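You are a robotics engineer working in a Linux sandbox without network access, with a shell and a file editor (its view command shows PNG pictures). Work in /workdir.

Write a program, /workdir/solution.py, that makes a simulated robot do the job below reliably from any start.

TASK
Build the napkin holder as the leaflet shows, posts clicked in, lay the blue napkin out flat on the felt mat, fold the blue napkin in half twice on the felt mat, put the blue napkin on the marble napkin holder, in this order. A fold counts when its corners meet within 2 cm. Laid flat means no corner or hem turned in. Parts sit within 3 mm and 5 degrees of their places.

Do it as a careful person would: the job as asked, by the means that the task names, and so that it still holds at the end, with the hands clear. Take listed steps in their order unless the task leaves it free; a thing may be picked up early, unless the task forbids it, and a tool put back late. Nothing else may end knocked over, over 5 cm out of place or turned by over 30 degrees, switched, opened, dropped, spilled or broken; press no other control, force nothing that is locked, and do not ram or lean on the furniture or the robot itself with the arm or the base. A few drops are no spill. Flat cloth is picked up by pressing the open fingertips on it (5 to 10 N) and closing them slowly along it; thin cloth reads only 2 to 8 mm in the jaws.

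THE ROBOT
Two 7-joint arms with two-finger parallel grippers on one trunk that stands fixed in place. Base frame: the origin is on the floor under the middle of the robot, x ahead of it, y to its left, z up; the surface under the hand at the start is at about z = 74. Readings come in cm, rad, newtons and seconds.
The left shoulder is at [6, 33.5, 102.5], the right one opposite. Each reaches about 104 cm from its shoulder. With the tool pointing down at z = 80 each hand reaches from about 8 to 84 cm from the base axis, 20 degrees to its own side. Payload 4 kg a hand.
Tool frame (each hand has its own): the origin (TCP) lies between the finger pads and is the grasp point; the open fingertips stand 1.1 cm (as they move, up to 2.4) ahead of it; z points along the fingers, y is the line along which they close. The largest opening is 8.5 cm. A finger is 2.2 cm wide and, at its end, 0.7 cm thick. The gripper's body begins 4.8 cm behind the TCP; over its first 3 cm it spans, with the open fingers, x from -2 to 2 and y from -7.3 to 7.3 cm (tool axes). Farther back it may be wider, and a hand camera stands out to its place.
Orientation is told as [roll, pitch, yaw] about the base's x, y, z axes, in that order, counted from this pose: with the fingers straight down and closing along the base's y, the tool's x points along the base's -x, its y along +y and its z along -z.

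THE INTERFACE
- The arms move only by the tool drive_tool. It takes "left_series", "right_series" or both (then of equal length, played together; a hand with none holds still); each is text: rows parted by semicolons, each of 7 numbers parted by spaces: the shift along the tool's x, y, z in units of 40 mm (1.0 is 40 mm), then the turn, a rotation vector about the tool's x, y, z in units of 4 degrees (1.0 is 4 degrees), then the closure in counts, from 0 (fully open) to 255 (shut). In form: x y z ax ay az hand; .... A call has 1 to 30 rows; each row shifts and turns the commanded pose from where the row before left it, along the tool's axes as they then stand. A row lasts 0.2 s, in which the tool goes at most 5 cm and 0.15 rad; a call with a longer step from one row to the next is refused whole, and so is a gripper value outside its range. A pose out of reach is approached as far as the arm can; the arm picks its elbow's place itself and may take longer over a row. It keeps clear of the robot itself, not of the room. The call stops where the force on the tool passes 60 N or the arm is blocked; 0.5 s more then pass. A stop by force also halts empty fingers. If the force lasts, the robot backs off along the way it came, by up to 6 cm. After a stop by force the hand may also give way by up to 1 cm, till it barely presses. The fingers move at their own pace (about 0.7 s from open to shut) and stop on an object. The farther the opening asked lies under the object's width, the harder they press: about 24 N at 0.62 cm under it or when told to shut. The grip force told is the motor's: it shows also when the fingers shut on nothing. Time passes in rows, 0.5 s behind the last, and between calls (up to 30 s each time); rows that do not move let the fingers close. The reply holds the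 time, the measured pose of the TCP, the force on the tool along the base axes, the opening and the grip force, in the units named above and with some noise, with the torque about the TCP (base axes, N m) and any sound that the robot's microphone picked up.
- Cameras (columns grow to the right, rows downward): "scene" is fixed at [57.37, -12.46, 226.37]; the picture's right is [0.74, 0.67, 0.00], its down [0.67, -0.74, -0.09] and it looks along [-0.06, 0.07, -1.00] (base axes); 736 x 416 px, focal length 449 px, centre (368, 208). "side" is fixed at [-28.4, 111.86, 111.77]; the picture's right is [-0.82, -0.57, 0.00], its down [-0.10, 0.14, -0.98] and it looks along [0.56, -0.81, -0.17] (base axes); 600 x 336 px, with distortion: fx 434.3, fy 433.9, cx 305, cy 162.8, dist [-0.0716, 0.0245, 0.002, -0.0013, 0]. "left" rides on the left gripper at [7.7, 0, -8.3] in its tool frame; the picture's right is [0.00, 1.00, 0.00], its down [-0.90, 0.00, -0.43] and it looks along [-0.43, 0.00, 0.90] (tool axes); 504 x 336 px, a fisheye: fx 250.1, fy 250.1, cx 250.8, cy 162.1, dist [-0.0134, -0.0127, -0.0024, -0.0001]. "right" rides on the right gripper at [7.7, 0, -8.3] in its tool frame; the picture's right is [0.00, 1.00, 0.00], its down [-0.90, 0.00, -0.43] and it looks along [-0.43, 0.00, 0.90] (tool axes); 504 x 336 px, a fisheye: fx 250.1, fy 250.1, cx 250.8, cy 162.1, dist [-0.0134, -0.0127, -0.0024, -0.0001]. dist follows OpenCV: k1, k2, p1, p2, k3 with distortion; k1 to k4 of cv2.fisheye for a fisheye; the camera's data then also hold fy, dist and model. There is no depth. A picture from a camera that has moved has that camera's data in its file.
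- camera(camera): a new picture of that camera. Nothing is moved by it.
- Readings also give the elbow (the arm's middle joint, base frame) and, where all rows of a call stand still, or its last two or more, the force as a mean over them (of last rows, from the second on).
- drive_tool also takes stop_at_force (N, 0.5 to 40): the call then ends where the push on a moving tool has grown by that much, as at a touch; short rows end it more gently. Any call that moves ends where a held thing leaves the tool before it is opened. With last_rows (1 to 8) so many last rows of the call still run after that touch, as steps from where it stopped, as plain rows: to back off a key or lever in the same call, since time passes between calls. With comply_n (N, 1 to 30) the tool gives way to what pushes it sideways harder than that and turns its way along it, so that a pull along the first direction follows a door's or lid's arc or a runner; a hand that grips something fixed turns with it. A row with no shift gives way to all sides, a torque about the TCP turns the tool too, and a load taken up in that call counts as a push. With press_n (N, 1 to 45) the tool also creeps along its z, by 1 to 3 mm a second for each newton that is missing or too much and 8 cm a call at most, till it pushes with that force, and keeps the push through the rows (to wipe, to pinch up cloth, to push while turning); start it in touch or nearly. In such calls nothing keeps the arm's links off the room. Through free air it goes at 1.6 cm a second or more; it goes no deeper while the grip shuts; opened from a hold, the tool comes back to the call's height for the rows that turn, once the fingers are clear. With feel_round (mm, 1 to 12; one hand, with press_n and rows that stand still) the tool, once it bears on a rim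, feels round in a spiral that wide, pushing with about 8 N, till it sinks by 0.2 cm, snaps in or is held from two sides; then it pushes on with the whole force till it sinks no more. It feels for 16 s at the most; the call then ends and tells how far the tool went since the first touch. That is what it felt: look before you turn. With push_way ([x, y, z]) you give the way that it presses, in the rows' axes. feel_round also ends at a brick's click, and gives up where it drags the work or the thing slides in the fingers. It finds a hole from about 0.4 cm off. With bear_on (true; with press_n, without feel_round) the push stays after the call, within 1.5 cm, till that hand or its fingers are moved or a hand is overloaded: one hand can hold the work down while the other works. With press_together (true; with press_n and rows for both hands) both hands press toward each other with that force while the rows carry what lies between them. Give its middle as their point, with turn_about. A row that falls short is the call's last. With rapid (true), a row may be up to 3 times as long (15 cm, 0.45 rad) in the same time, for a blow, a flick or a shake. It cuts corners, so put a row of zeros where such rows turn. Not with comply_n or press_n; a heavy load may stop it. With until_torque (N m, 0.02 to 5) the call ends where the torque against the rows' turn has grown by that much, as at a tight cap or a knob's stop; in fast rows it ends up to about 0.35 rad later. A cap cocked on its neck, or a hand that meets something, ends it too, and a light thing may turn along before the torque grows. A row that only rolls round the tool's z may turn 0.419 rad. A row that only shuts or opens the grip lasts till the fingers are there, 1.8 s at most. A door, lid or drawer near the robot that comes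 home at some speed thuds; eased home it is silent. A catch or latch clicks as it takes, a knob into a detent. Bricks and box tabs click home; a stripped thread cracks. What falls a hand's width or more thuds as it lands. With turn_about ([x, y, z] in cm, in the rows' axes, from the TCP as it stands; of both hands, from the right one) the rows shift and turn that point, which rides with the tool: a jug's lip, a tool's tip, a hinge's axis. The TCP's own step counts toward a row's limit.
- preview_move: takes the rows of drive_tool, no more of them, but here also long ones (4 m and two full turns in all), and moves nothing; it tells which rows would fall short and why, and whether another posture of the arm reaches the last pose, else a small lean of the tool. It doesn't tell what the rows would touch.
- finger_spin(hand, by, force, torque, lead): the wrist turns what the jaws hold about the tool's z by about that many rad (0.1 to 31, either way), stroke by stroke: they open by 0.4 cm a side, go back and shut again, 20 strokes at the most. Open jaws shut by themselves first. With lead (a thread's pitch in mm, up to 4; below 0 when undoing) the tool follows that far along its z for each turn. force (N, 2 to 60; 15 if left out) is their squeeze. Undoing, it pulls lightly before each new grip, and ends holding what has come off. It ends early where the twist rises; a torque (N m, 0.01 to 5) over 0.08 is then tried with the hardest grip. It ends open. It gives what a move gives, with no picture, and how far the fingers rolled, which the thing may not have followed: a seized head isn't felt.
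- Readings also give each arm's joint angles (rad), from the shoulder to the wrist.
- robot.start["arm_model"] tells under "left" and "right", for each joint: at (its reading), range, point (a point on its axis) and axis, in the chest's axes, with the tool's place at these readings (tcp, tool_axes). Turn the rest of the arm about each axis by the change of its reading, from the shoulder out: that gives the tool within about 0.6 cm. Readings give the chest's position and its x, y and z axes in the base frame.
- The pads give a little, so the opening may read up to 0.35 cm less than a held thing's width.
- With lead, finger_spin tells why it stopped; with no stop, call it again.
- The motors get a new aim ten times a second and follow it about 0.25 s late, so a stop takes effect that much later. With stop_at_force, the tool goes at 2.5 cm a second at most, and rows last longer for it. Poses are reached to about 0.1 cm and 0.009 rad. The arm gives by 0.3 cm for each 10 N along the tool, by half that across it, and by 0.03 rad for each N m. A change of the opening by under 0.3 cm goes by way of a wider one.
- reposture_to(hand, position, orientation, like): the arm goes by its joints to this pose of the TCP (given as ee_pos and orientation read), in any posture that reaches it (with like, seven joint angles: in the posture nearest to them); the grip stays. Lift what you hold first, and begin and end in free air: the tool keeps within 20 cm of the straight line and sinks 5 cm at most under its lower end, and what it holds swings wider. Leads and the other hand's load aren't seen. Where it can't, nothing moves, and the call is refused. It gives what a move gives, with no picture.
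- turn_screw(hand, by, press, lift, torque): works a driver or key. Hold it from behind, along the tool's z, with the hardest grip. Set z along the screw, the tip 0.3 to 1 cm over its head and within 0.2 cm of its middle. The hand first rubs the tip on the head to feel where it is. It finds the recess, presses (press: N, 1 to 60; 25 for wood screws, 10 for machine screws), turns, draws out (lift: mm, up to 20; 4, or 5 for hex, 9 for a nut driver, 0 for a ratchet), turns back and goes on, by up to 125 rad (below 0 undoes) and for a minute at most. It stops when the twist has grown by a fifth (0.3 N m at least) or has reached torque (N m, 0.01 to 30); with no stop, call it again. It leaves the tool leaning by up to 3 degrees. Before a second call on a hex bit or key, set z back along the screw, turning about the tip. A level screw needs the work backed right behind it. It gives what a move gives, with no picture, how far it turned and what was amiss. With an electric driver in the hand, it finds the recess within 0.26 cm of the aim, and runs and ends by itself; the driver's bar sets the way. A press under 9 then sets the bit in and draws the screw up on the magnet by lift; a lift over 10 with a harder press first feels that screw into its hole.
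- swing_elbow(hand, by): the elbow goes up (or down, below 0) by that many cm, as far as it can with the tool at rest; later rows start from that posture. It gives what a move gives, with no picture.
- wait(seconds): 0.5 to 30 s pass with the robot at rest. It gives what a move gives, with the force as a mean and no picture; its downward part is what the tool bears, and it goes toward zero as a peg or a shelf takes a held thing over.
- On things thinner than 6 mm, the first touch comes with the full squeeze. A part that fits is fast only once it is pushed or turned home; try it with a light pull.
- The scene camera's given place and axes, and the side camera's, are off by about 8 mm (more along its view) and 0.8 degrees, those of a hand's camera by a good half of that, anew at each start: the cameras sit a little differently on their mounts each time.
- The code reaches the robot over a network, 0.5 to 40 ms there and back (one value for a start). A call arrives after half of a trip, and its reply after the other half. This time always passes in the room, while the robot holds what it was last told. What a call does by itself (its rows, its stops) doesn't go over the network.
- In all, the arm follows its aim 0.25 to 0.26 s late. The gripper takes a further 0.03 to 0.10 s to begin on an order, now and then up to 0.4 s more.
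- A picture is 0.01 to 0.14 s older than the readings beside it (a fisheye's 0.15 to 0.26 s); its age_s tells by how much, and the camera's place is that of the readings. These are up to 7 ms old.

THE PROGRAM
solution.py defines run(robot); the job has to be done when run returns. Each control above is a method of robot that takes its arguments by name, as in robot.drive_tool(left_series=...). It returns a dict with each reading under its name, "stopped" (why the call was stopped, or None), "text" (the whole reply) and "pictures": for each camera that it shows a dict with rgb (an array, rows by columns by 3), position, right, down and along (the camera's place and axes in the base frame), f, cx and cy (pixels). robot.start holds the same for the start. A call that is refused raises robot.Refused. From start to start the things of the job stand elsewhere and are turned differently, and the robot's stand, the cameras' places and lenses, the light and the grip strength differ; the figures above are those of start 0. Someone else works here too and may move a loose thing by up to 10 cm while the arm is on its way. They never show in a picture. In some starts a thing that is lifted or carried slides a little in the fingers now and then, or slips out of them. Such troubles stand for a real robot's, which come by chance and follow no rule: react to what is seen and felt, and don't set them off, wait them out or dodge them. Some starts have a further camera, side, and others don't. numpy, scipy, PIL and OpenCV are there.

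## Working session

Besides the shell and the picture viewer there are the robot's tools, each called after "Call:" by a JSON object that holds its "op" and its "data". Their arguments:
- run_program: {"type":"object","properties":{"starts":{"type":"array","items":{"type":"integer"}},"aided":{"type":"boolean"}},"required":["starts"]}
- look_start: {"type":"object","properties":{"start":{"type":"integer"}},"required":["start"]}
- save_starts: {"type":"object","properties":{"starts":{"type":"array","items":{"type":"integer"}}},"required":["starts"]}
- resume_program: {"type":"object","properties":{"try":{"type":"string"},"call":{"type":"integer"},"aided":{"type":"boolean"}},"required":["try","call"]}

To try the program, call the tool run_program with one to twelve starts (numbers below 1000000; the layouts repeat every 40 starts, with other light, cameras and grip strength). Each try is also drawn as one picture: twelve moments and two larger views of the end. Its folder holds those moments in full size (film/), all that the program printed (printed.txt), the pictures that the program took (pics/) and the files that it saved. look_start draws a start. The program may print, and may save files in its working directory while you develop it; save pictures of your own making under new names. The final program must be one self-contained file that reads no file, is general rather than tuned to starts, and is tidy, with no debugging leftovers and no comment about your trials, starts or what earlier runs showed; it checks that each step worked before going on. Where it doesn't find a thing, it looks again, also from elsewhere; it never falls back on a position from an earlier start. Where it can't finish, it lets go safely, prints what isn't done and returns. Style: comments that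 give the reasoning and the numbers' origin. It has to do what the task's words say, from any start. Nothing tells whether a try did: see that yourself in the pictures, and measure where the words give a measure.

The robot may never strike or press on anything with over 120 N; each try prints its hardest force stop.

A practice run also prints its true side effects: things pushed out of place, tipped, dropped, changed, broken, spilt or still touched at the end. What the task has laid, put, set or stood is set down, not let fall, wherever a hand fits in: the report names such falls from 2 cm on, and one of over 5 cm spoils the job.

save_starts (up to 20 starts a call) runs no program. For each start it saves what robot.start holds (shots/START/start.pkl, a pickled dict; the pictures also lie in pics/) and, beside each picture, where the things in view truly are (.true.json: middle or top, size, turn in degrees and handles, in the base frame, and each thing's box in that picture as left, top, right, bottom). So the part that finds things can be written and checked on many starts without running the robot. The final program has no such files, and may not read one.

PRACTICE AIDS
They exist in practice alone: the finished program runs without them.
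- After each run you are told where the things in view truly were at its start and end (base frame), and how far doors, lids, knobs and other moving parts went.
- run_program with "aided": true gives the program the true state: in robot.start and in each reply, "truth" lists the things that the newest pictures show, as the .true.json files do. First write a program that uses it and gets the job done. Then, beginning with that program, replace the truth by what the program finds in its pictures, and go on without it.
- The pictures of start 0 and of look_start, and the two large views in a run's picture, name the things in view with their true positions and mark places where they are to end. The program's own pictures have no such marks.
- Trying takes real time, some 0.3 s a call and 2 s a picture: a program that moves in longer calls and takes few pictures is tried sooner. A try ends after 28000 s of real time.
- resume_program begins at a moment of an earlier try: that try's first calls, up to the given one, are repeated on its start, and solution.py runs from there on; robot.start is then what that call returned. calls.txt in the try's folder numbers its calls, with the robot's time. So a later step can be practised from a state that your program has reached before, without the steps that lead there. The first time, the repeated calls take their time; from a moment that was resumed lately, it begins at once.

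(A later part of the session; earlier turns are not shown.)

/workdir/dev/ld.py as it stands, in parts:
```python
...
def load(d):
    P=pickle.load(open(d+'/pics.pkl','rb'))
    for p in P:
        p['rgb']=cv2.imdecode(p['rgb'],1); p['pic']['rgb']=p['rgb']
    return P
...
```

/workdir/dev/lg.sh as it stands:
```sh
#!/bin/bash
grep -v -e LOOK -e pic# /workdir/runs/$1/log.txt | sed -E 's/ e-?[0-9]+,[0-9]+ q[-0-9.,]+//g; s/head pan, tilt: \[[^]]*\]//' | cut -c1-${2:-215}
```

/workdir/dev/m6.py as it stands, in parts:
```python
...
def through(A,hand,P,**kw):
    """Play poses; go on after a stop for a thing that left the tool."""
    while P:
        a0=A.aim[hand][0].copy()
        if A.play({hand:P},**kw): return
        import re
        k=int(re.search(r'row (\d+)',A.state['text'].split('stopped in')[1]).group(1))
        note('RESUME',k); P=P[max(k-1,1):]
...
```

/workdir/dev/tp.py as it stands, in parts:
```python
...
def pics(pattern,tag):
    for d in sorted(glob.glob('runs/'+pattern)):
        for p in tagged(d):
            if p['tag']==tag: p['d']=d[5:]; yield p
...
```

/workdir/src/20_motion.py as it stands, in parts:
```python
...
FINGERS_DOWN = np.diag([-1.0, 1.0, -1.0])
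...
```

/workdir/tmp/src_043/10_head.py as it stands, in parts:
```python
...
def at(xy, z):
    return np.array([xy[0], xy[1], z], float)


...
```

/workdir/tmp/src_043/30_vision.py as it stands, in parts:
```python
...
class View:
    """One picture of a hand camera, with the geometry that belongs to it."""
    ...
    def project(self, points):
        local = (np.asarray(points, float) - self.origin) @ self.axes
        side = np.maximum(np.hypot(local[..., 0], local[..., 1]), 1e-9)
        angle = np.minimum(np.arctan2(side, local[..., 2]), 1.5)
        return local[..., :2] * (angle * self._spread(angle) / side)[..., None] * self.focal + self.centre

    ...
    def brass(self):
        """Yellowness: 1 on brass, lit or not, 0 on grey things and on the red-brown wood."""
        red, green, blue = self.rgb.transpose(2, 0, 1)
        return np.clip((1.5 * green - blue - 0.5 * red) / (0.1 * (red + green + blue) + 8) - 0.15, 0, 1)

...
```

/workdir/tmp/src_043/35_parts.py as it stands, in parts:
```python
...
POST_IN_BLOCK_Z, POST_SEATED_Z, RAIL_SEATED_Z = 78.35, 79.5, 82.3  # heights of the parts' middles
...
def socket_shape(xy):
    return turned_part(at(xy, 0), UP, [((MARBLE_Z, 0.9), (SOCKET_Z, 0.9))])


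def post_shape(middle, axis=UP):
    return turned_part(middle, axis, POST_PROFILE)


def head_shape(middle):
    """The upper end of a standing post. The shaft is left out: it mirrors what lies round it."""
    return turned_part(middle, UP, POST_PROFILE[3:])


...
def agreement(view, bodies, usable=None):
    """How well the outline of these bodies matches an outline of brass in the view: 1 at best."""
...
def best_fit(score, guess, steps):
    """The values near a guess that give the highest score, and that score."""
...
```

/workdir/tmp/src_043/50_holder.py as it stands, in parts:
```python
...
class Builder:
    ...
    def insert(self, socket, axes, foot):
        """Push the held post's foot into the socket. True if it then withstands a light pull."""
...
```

```bash
cd /workdir && grep -v -e LOOK -e ' wait ' -e 'pic#' runs/045_start21/log.txt | sed -E 's/ e-?[0-9]+,[0-9]+ q[-0-9.,]+//; s/\([0-9]+\) drive//; s/stopped in//; s/\(right hand\)//' | sed -n '/^13[0-9] /,/^178 /p' | grep -E '^##|FORCE|^17[78] ' | cut -c1-150; grep -E '^## (CAL|HOLDER|SOCKET|HEAD|FAR|ON )' runs/045_start1/log.txt | cut -c1-100 | head -14; echo; grep -hE '^## HEAD' runs/04[35]_start*/log.txt | python -c "
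import sys,re,numpy as np
E=[]
for l in sys.stdin:
    v=[float(x) for x in re.findall(r'-?\d+\.?\d*',l)]
    if len(v)==5: E.append((round(v[0]-v[2],2),round(v[1]-v[3],2)))
print(len(E),[e for e in E if max(map(abs,e))>0.15])"; sed -n 1,106p src/35_parts.py; sed -n 170,227p src/35_parts.py
```

```text
131 158.5  {'stop_at_force': 3} | R [60.22, -61.69, 79.87] [-0.1, -14.3, -54.5] F[-0.9, 0.8, -1.0] o1.39/23  row 3 : FORCE
## INSERT True T[60.2, -61.7, 79.5]
## HEAD [[36.78, -61.75]] T[36.8, -61.7, 79.5]
## HEAD [[60.39, -61.24]] T[60.2, -61.7, 79.5]
## RAILS [[52.87, -31.04], [56.39, -22.22]] T[[52.8, -30.9, 75.0], [56.4, -22.2, 75.0]]
## CLOSE [[52.85, -31.04]] T[52.8, -30.9, 75.0]
147 181.4  {'stop_at_force': 3} | R [56.04, -30.75, 76.84] [0.0, 0.0, -175.0] F[-0.8, 0.1, 0.3] o3.03/0  row 6 : FORCE
## HELD [48.53, -58.09, 84.94] [1.0, 0.0, 0.01] T[48.5, -58.0, 85.0]
## FAR [[60.26, -61.71]] [60.39, -61.24]
156 192.3  {'stop_at_force': 8} | R [51.72, -61.35, 85.17] [0.2, 0.3, -178.9] F[-0.6, 0.9, 0.2] o0.80/23  row 6 : FORCE
## ON 0.82 T[48.5, -61.4, 83.0]
## HELD [48.5, -57.98, 84.93] [1.0, 0.0, -0.04] T[48.4, -57.9, 85.0]
## FAR [[60.28, -61.71]] [60.39, -61.24]
166 201.3  {'stop_at_force': 8} | R [51.95, -61.36, 85.58] [0.0, -0.3, -178.6] F[-0.5, 0.3, 0.1] o0.80/23  row 5 : FORCE
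## ON 1.11 T[48.7, -61.4, 83.6]
## HELD [48.55, -58.17, 84.86] [1.0, 0.0, -0.03] T[48.5, -58.1, 85.1]
## FAR [[60.27, -61.74]] [60.39, -61.24]
176 210.5  {'stop_at_force': 8} | R [51.66, -61.27, 85.14] [0.1, 0.2, -178.5] F[2.0, -1.3, 0.5] o0.80/22  row 6 : FORCE
## ON 0.63 T[48.4, -61.4, 83.0]
177 211.7   | R [51.45, -61.27, 87.51] [0.0, 0.2, -178.6] F[-0.3, 0.9, -1.3] o0.80/23 
178 213.9   | R [52.22, -40.9, 87.54] [0.7, -0.2, -177.3] F[0.0, 2.9, -0.5] o0.00/18  row 9 : the held thing left the tool
## CAL right [-0.54, -0.12, 0.22] [-0.31, 0.46, -0.48] 1.36
## HOLDER [58.43, -39.97] 0.24 T[[58.5, -40.0, 75.5]]
## SOCKET [46.69, -51.69] [46.78, -51.72]
## SOCKET [46.67, -28.29] [46.68, -28.32]
## SOCKET [70.21, -28.19] [70.08, -28.22]
## SOCKET [70.3, -51.65] [70.18, -51.62]
## HEAD [[46.78, -51.67]] T[46.8, -51.7, 79.5]
## HEAD [[70.21, -51.2]] T[70.2, -51.7, 79.5]
## HEAD [[46.91, -51.15]] T[46.8, -51.7, 79.5]
## HEAD [[70.21, -51.22]] T[70.2, -51.7, 79.5]
## FAR [[70.18, -51.57]] [70.21, -51.22]
## ON 1.09 T[58.3, -51.3, 83.7]
## FAR [[70.17, -51.6]] [70.21, -51.22]
## ON 1.09 T[58.7, -51.1, 83.7]

61 [(0.0, -0.17), (-0.03, -0.17), (-0.25, -0.06), (0.01, 0.5), (0.11, 0.55), (0.01, 0.48), (-0.04, -0.33), (-0.03, 0.48), (-0.07, -0.33), (0.01, 0.47), (-0.09, -0.33), (0.0, 0.51), (0.04, 0.31), (-0.18, -0.09), (-0.07, 0.32), (0.19, 0.46), (0.26, 0.14), (0.18, 0.0), (0.2, 0.29)]

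# ---------------------------------------------------------------------------------------------
# Finding the mat and the brass parts. Their sizes are measured from close pictures.
# ---------------------------------------------------------------------------------------------

MAT_HALF = np.array([20.8, 21.3])
MARBLE_Z, MARBLE_HALF = 75.5, 13.0
SOCKET_Z, SOCKET_OFF = 76.8, 11.7  # a socket's rim, and its offset from the marble's middle
POST_HALF = 3.75
POST_IN_BLOCK_Z, POST_SEATED_Z, RAIL_SEATED_Z = 78.35, 79.5, 82.3  # heights of the parts' middles
# (place along the axis, radius): the pin that clicks in, the shaft, the collar, the rail's pin
POST_PROFILE = (((-3.75, 0.22), (-2.7, 0.44)), ((-2.73, 0.63), (-1.0, 0.53)), ((-1.0, 0.53), (2.2, 0.53)),
                ((2.22, 0.72), (2.35, 0.72)), ((2.35, 0.34), (3.5, 0.34), (3.75, 0.15)))
CIRCLE = np.array([way(angle) for angle in np.arange(16) * math.pi / 8])


def turned_part(middle, axis, profile):
    """A lathe part as convex bodies, each given by points on its rims."""
    across = unit(np.cross(axis, UP if abs(axis[2]) < 0.7 else (1.0, 0.0, 0.0)))
    circle = CIRCLE @ np.array([across, np.cross(axis, across)])
    return [np.concatenate([middle + axis * s + circle * radius for s, radius in body]) for body in profile]


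def socket_shape(xy):
    return turned_part(at(xy, 0), UP, [((MARBLE_Z, 0.9), (SOCKET_Z, 0.9))])


def post_shape(middle, axis=UP):
    return turned_part(middle, axis, POST_PROFILE)


def head_shape(middle):
    """The upper end of a standing post. The shaft is left out: it mirrors what lies round it."""
    return turned_part(middle, UP, POST_PROFILE[3:])


def rail_shape(middle, along):
    normal = unit(UP - along * along[2])
    ends = [middle + along * SOCKET_OFF * side for side in (-1, 1)]
    eyes = [turned_part(end, normal, [((-0.5, 0.85), (0.5, 0.85))])[0] for end in ends]
    corners = np.array([np.cross(normal, along) * a + normal * b for a in (-0.4, 0.4) for b in (-0.4, 0.4)])
    stops = [middle + along * s for s in np.linspace(-11, 11, 9)]  # in pieces, as the fisheye bends it
    return eyes + [np.concatenate([a + corners, b + corners]) for a, b in zip(stops, stops[1:])]


def agreement(view, bodies, usable=None):
    """How well the outline of these bodies matches an outline of brass in the view: 1 at best."""
    outlines = [view.project(body) for body in bodies]
    pixels, size = np.concatenate(outlines), np.array(view.clear.shape[::-1])
    low, high = np.clip(pixels.min(0) - 9, 0, size).astype(int), np.clip(pixels.max(0) + 10, 0, size).astype(int)
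    if min(high - low) < 6:
        return 0.0
    mask = np.zeros((high - low)[::-1] * 3, np.uint8)
    for outline in outlines:
        cv2.fillConvexPoly(mask, cv2.convexHull(np.round((outline - low) * 48 + 16).astype(np.int32)), 255, shift=4)
    mask = cv2.resize(mask, None, fx=1 / 3, fy=1 / 3, interpolation=cv2.INTER_AREA) / np.float32(255)
    window = np.s_[low[1]:high[1], low[0]:high[0]]
    mask = cv2.GaussianBlur(mask, (0, 0), 0.9)  # as soft as the picture
    edges = mask - cv2.GaussianBlur(mask, (0, 0), 3.2)
    seen = edges * (view.clear if usable is None else usable)[window]
    return float((seen * view.brass[window]).sum() / max((seen * mask).sum(), 0.4 * (edges * mask).sum(), 1.0))


def best_fit(score, guess, steps):
    """The values near a guess that give the highest score, and that score."""
    guess, steps = np.array(guess, float), np.array(steps, float)
    start = np.vstack([np.zeros(len(guess)), np.eye(len(guess))])
    fit = minimize(lambda v: -score(guess + v * steps), start[0], method="Nelder-Mead",
                   options={"initial_simplex": start, "xatol": 0.03, "fatol": 1e-3, "maxfev": 70 * len(guess)})
    return guess + fit.x * steps, -float(fit.fun)


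def brass_from_above(views, grid, z):
    """Brass on the level z. What several views see must show in all of them, which drops other levels."""
    flats = [view.flatten(view.brass, grid, z) for view in views]
    least = np.min([np.where(known, flat, 2) for flat, known in flats], axis=0)
    return np.where(least > 1, 0, least).astype(np.float32)


def spots(grid, image, sigma, count, least):
    """The middles of the strongest round spots."""
    score = (grid.blur(image, sigma) - grid.blur(image, 2.5 * sigma)) * 2
    cells = np.argwhere((score == ndimage.maximum_filter(score, int(3 * sigma / grid.step) | 1)) & (score > least))
    return [grid.place(cell) for cell in sorted(cells, key=lambda cell: -score[tuple(cell)])[:count]]


def bars(grid, image, length, width, count, least):
    """The middles and headings of the strongest straight strips of this size."""
    half = int((length / 2 + 2.5) / grid.step)
    cells = (np.indices((2 * half + 1,) * 2).transpose(1, 2, 0) - half) * grid.step
    angles, scores = np.arange(0, math.pi, 0.7 * width / length), []
    for angle in angles:
        along, across = np.abs(cells @ way(angle)), np.abs(cells @ left_of(way(angle)))
        inside = (along < length / 2) & (across < width / 2)
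        ends = (along > length / 2 + 0.3) & (along < length / 2 + 2.3) & (across < width / 2)
        flanks = (along < length / 2) & (across > width / 2 + 0.5) & (across < width / 2 + 1.3)
        kernel = inside / inside.sum() - 0.7 * flanks / flanks.sum() - 0.1 * ends / ends.sum()
        scores.append(cv2.filter2D(image, -1, kernel.astype(np.float32), borderType=cv2.BORDER_CONSTANT))
    score, angle_of, found = np.max(scores, axis=0), np.argmax(scores, axis=0), []
    while len(found) < count and score.max() > least:
        cell = np.unravel_index(np.argmax(score), score.shape)
        found.append(Frame(grid.place(cell), angles[angle_of[cell]]))
        local = np.abs(found[-1].local(grid.points()))
        score[(local[..., 0] < length) & (local[..., 1] < 1.5)] = 0
    return found



def find_standing_posts(views, near, reach, z):
    """The posts that stand with their middles at the height z within reach of a place."""
    grid, posts = Grid(near, reach + 3, 0.1), []
    for spot in spots(grid, brass_from_above(views, grid, z + 2.5), 0.5, 12, 0.25):
        xy, score = best_fit(lambda v: min(agreement(view, head_shape(at(v, z))) for view in views), spot, (0.15, 0.15))
        if score > 0.4 and norm(xy - near) < reach and all(norm(xy - other) > 1.5 for other in posts):
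            posts.append(xy)
    return posts


def find_rails(view, near, reach, z):
    """The level rails whose middles are at the height z within reach of a place."""
    grid, rails = Grid(near, reach + 14, 0.25), []
    for bar in bars(grid, brass_from_above([view], grid, z), 25.0, 1.0, 3, 0.35):
        (x, y, yaw), score = best_fit(lambda v: agreement(view, rail_shape(at(v, z), at(way(v[2]), 0))),
                                      (*bar.middle, bar.yaw), (0.2, 0.2, 0.015))
        if score > 0.5 and norm((x, y) - near) < reach and all(norm((x, y) - rail.middle) > 1 for rail in rails):
            rails.append(Frame((x, y), yaw))
    return rails


def find_lying_posts(views, near, reach, z):
    """Posts that lie on the level z, each as a frame that is headed from its foot to its head."""
    grid, posts = Grid(near, reach + 5, 0.15), []
    for bar in bars(grid, brass_from_above(views, grid, z + 0.7), 7.0, 1.2, 4, 0.3):
        def score(v):
            return np.mean([agreement(view, post_shape(at(v, z + 0.7), at(way(v[2]), 0))) for view in views])

        (x, y, yaw), value = max((best_fit(score, (*bar.middle, bar.yaw + half), (0.25, 0.25, 0.05))
                                  for half in (0, math.pi)), key=lambda fit: fit[1])
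        if value > 0.5 and norm((x, y) - near) < reach:
            posts.append((value, Frame((x, y), yaw)))
    return posts


def find_in_hand(view, shape, middle, axis, slides):
    """A held part's middle and axis in the tool's axes, from where they were when it was gripped.

    The pads keep it in their plane, but in that plane it may have slid or swung. None if it is gone.
    """
    position, axes = view.pose
    everywhere = np.ones_like(view.clear)
    across = np.cross((0.0, 1.0, 0.0), axis)

    def place(v):
        return middle + axis * v[0] + across * v[1] + (0, v[2], 0), turn((0, v[3], 0)) @ axis

    def score(v):
        new_middle, new_axis = place(v)
        doubt = 0.02 * math.hypot(v[1] / 0.4, v[2] / 0.15, v[3] / (3 * DEG))
        return agreement(view, shape(position + axes @ new_middle, axes @ new_axis), everywhere) - doubt

    guesses = sorted(((slide, shift, 0, 0) for slide in slides for shift in (-0.4, 0, 0.4)), key=score)[-2:]
    values, value = max((best_fit(score, guess, (0.2, 0.15, 0.05, 0.03)) for guess in guesses), key=lambda fit: fit[1])
    return place(values) if value > 0.4 else None
```

```bash
cd /workdir && cat dev/tp.py dev/ap.py; cat > dev/t_head.py <<'E'
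import sys,glob,pickle,re; sys.path.insert(0,'.')
exec(''.join(open(f).read() for f in sorted(glob.glob('src/[1-4]*.py'))))
def view_of(p):
    h=p['cam']; pic=dict(p['pic']); pic['rgb']=cv2.imdecode(p['rgb'],1); s=p['state']
    ax=Rotation.from_euler('xyz',s[h+'_orientation']).as_matrix()@FINGERS_DOWN
    k=p['keep'].get(h,(np.zeros(6),np.ones(3)))
    return View(pic,(np.array(s[h+'_ee_pos']),ax),s[h+'_opening'],*k)
if __name__=='__main__':
  tiles=[];E=[]
  for d in sorted(glob.glob('runs/04[35]_start*')):
    P={p['n']:p for p in pickle.load(open(d+'/pics.pkl','rb'))}
    for n,line in re.findall(r'## LOOK seated_post (\d+)\n.*\n## HEAD (.*)',open(d+'/log.txt').read()):
        v=[float(x) for x in re.findall(r'-?\d+\.?\d*',line)]
        if len(v)<5: continue
        V=view_of(P[int(n)]); T=np.array(v[2:4]); old=np.array(v[:2])
        def both(xy): return socket_shape(xy)+post_shape(at(xy,POST_SEATED_Z))
        new,sc=best_fit(lambda q:agreement(V,both(q)),old,(0.2,0.2))
        E.append((np.abs(old-T).max(),np.abs(new-T).max(),sc,agreement(V,head_shape(at(T,79.5))),agreement(V,head_shape(at(old,79.5)))))
        if E[-1][0]>0.3 and len(tiles)<6:
            c=V.project(at(T,80)).astype(int); sl=np.s_[max(c[1]-40,0):c[1]+40,c[0]-40:c[0]+40]
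            a=cv2.resize(cv2.imdecode(P[int(n)]['rgb'],1)[sl][...,::-1],(200,200)); b=cv2.resize((np.clip(V.brass[sl],0,1)*255).astype(np.uint8),(200,200))
            tiles.append(np.vstack([a,np.dstack([b]*3)]))
  E=np.array(E); print(np.round(E[np.argsort(-E[:,0])[:14]],2)); print(np.sort(E[:,1])[-8:].round(2),E[:,2].min())
  cv2.imwrite('tmp/a.png',np.hstack(tiles))
E
python dev/t_head.py; sed -n 137,170p src/35_parts.py; sed -n 106,118p src/30_vision.py
```

```text
import sys,time; sys.path.insert(0,'/workdir')
from dev.ld import *
for f in sorted(glob.glob('/workdir/src/[1-8]*.py')): exec(open(f).read())
def mk(p):
    s=p['state'];h=p['cam']; m,b=p['keep'].get(h,(np.zeros(6),np.ones(3)))
    return View(p['pic'],(np.array(s[h+'_ee_pos']),Rotation.from_euler('xyz',s[h+'_orientation']).as_matrix()@FINGERS_DOWN),s[h+'_opening'],m,b)
def T(p,name): return [t for t in p['truth'] if t['name']==name]
def r(v,n=2): return None if v is None else np.round(v,n).tolist()
def pics(pattern,tag):
    for d in sorted(glob.glob('runs/'+pattern)):
        for p in tagged(d):
            if p['tag']==tag: p['d']=d[5:]; yield p
def draw(v,bodies,im=None,k=2):
    im=cv2.resize(v.rgb.clip(0,255).astype(np.uint8),None,fx=k,fy=k,interpolation=cv2.INTER_CUBIC) if im is None else im
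    m=np.zeros(im.shape[:2],np.uint8)
    for b in bodies: cv2.fillConvexPoly(m,cv2.convexHull(np.round((v.project(b)+.5)*k-.5).astype(np.int32)),1)
    cv2.drawContours(im,cv2.findContours(m,cv2.RETR_LIST,cv2.CHAIN_APPROX_NONE)[0],-1,(255,0,255),1)
    return im
import sys
exec(open('dev/tp.py').read())
allpics('runs/'+sys.argv[1],cols=int(sys.argv[2]) if len(sys.argv)>2 else 3,scale=float(sys.argv[3]) if len(sys.argv)>3 else 1.0)
[[1.65 1.67 0.64 0.5  0.84]
 [0.55 0.09 0.76 0.58 0.57]
 [0.51 0.09 0.77 0.58 0.62]
 [0.5  0.07 0.76 0.6  0.61]
 [0.48 0.08 0.77 0.6  0.63]
 [0.48 0.07 0.77 0.57 0.64]
 [0.47 0.06 0.77 0.6  0.64]
 [0.46 0.07 0.78 0.62 0.62]
 [0.33 0.22 0.54 0.28 0.47]
 [0.33 0.25 0.55 0.3  0.48]
 [0.33 0.2  0.53 0.3  0.48]
 [0.32 0.15 0.81 0.56 0.69]
 [0.31 0.11 0.77 0.56 0.64]
 [0.29 0.1  0.76 0.59 0.62]]
[0.17 0.18 0.18 0.2  0.2  0.22 0.25 1.67] 0.5345634818077087


def find_socket(view, near, reach):
    grid = Grid(near, reach + 3, 0.1)
    for spot in spots(grid, brass_from_above([view], grid, SOCKET_Z - 0.6), 0.6, 3, 0.3):
        xy, score = best_fit(lambda v: agreement(view, socket_shape(v)), spot, (0.15, 0.15))
        if score > 0.5 and norm(xy - near) < reach:
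            return xy
    return None


def find_holder(view):
    """The marble base from the square of its sockets, three of which must show."""
    grid = Grid(view.origin, 50, 0.2)
    places = np.array(spots(grid, brass_from_above([view], grid, SOCKET_Z - 0.6), 0.6, 60, 0.3))
    pale, known = view.flatten(view.rgb.min(2), grid, MARBLE_Z)
    corners = np.array([(1, 1), (1, -1), (-1, -1), (-1, 1)]) * SOCKET_OFF
    squares = []
    for a in places:
        for b in places:
            if abs(norm(b - a) - 2 * SOCKET_OFF) < 1.5:
                frame = Frame((a + b + left_of(b - a)) / 2, wrap(heading(b - a), math.pi / 2))
                gaps = np.linalg.norm(frame.local(places)[:, None] - corners, axis=2)
                seen = gaps.min(0) < 1.6
                inner = [frame.place(*corner * share) for corner in corners for share in (0.2, 0.5, 0.8)]
                if seen.sum() >= 3 and np.median(grid.sample(pale, inner)) > 1.1 * np.median(pale[known]):
                    squares.append((np.minimum(gaps.min(0), 2.5).sum(), frame, places[gaps.argmin(0)][seen], corners[seen]))
    if not squares:
        return None
    _, frame, found, ideal = min(squares, key=lambda square: square[0])
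    fit = least_squares(lambda v: (Frame(v, v[2]).local(found) - ideal).ravel(), (*frame.middle, frame.yaw),
                        loss="soft_l1", f_scale=0.2)
    return Frame(fit.x, fit.x[2])


    @cached_property
    def brass(self):
        """Yellowness: 1 on brass, lit or not, 0 on grey things and on the red-brown wood."""
        red, green, blue = self.rgb.transpose(2, 0, 1)
        return np.clip((1.5 * green - blue - 0.5 * red) / (0.1 * (red + green + blue) + 8) - 0.15, 0, 1)

    @cached_property
    def blue(self):
        """Blueness: over 0.5 on the napkin, in its shadows too."""
        red, green, blue = cv2.GaussianBlur(self.rgb, (0, 0), 0.5).transpose(2, 0, 1)
        return np.clip((blue - 0.7 * red - 0.3 * green - 2) / (0.16 * (red + green + blue) + 10), -1, 2)
```

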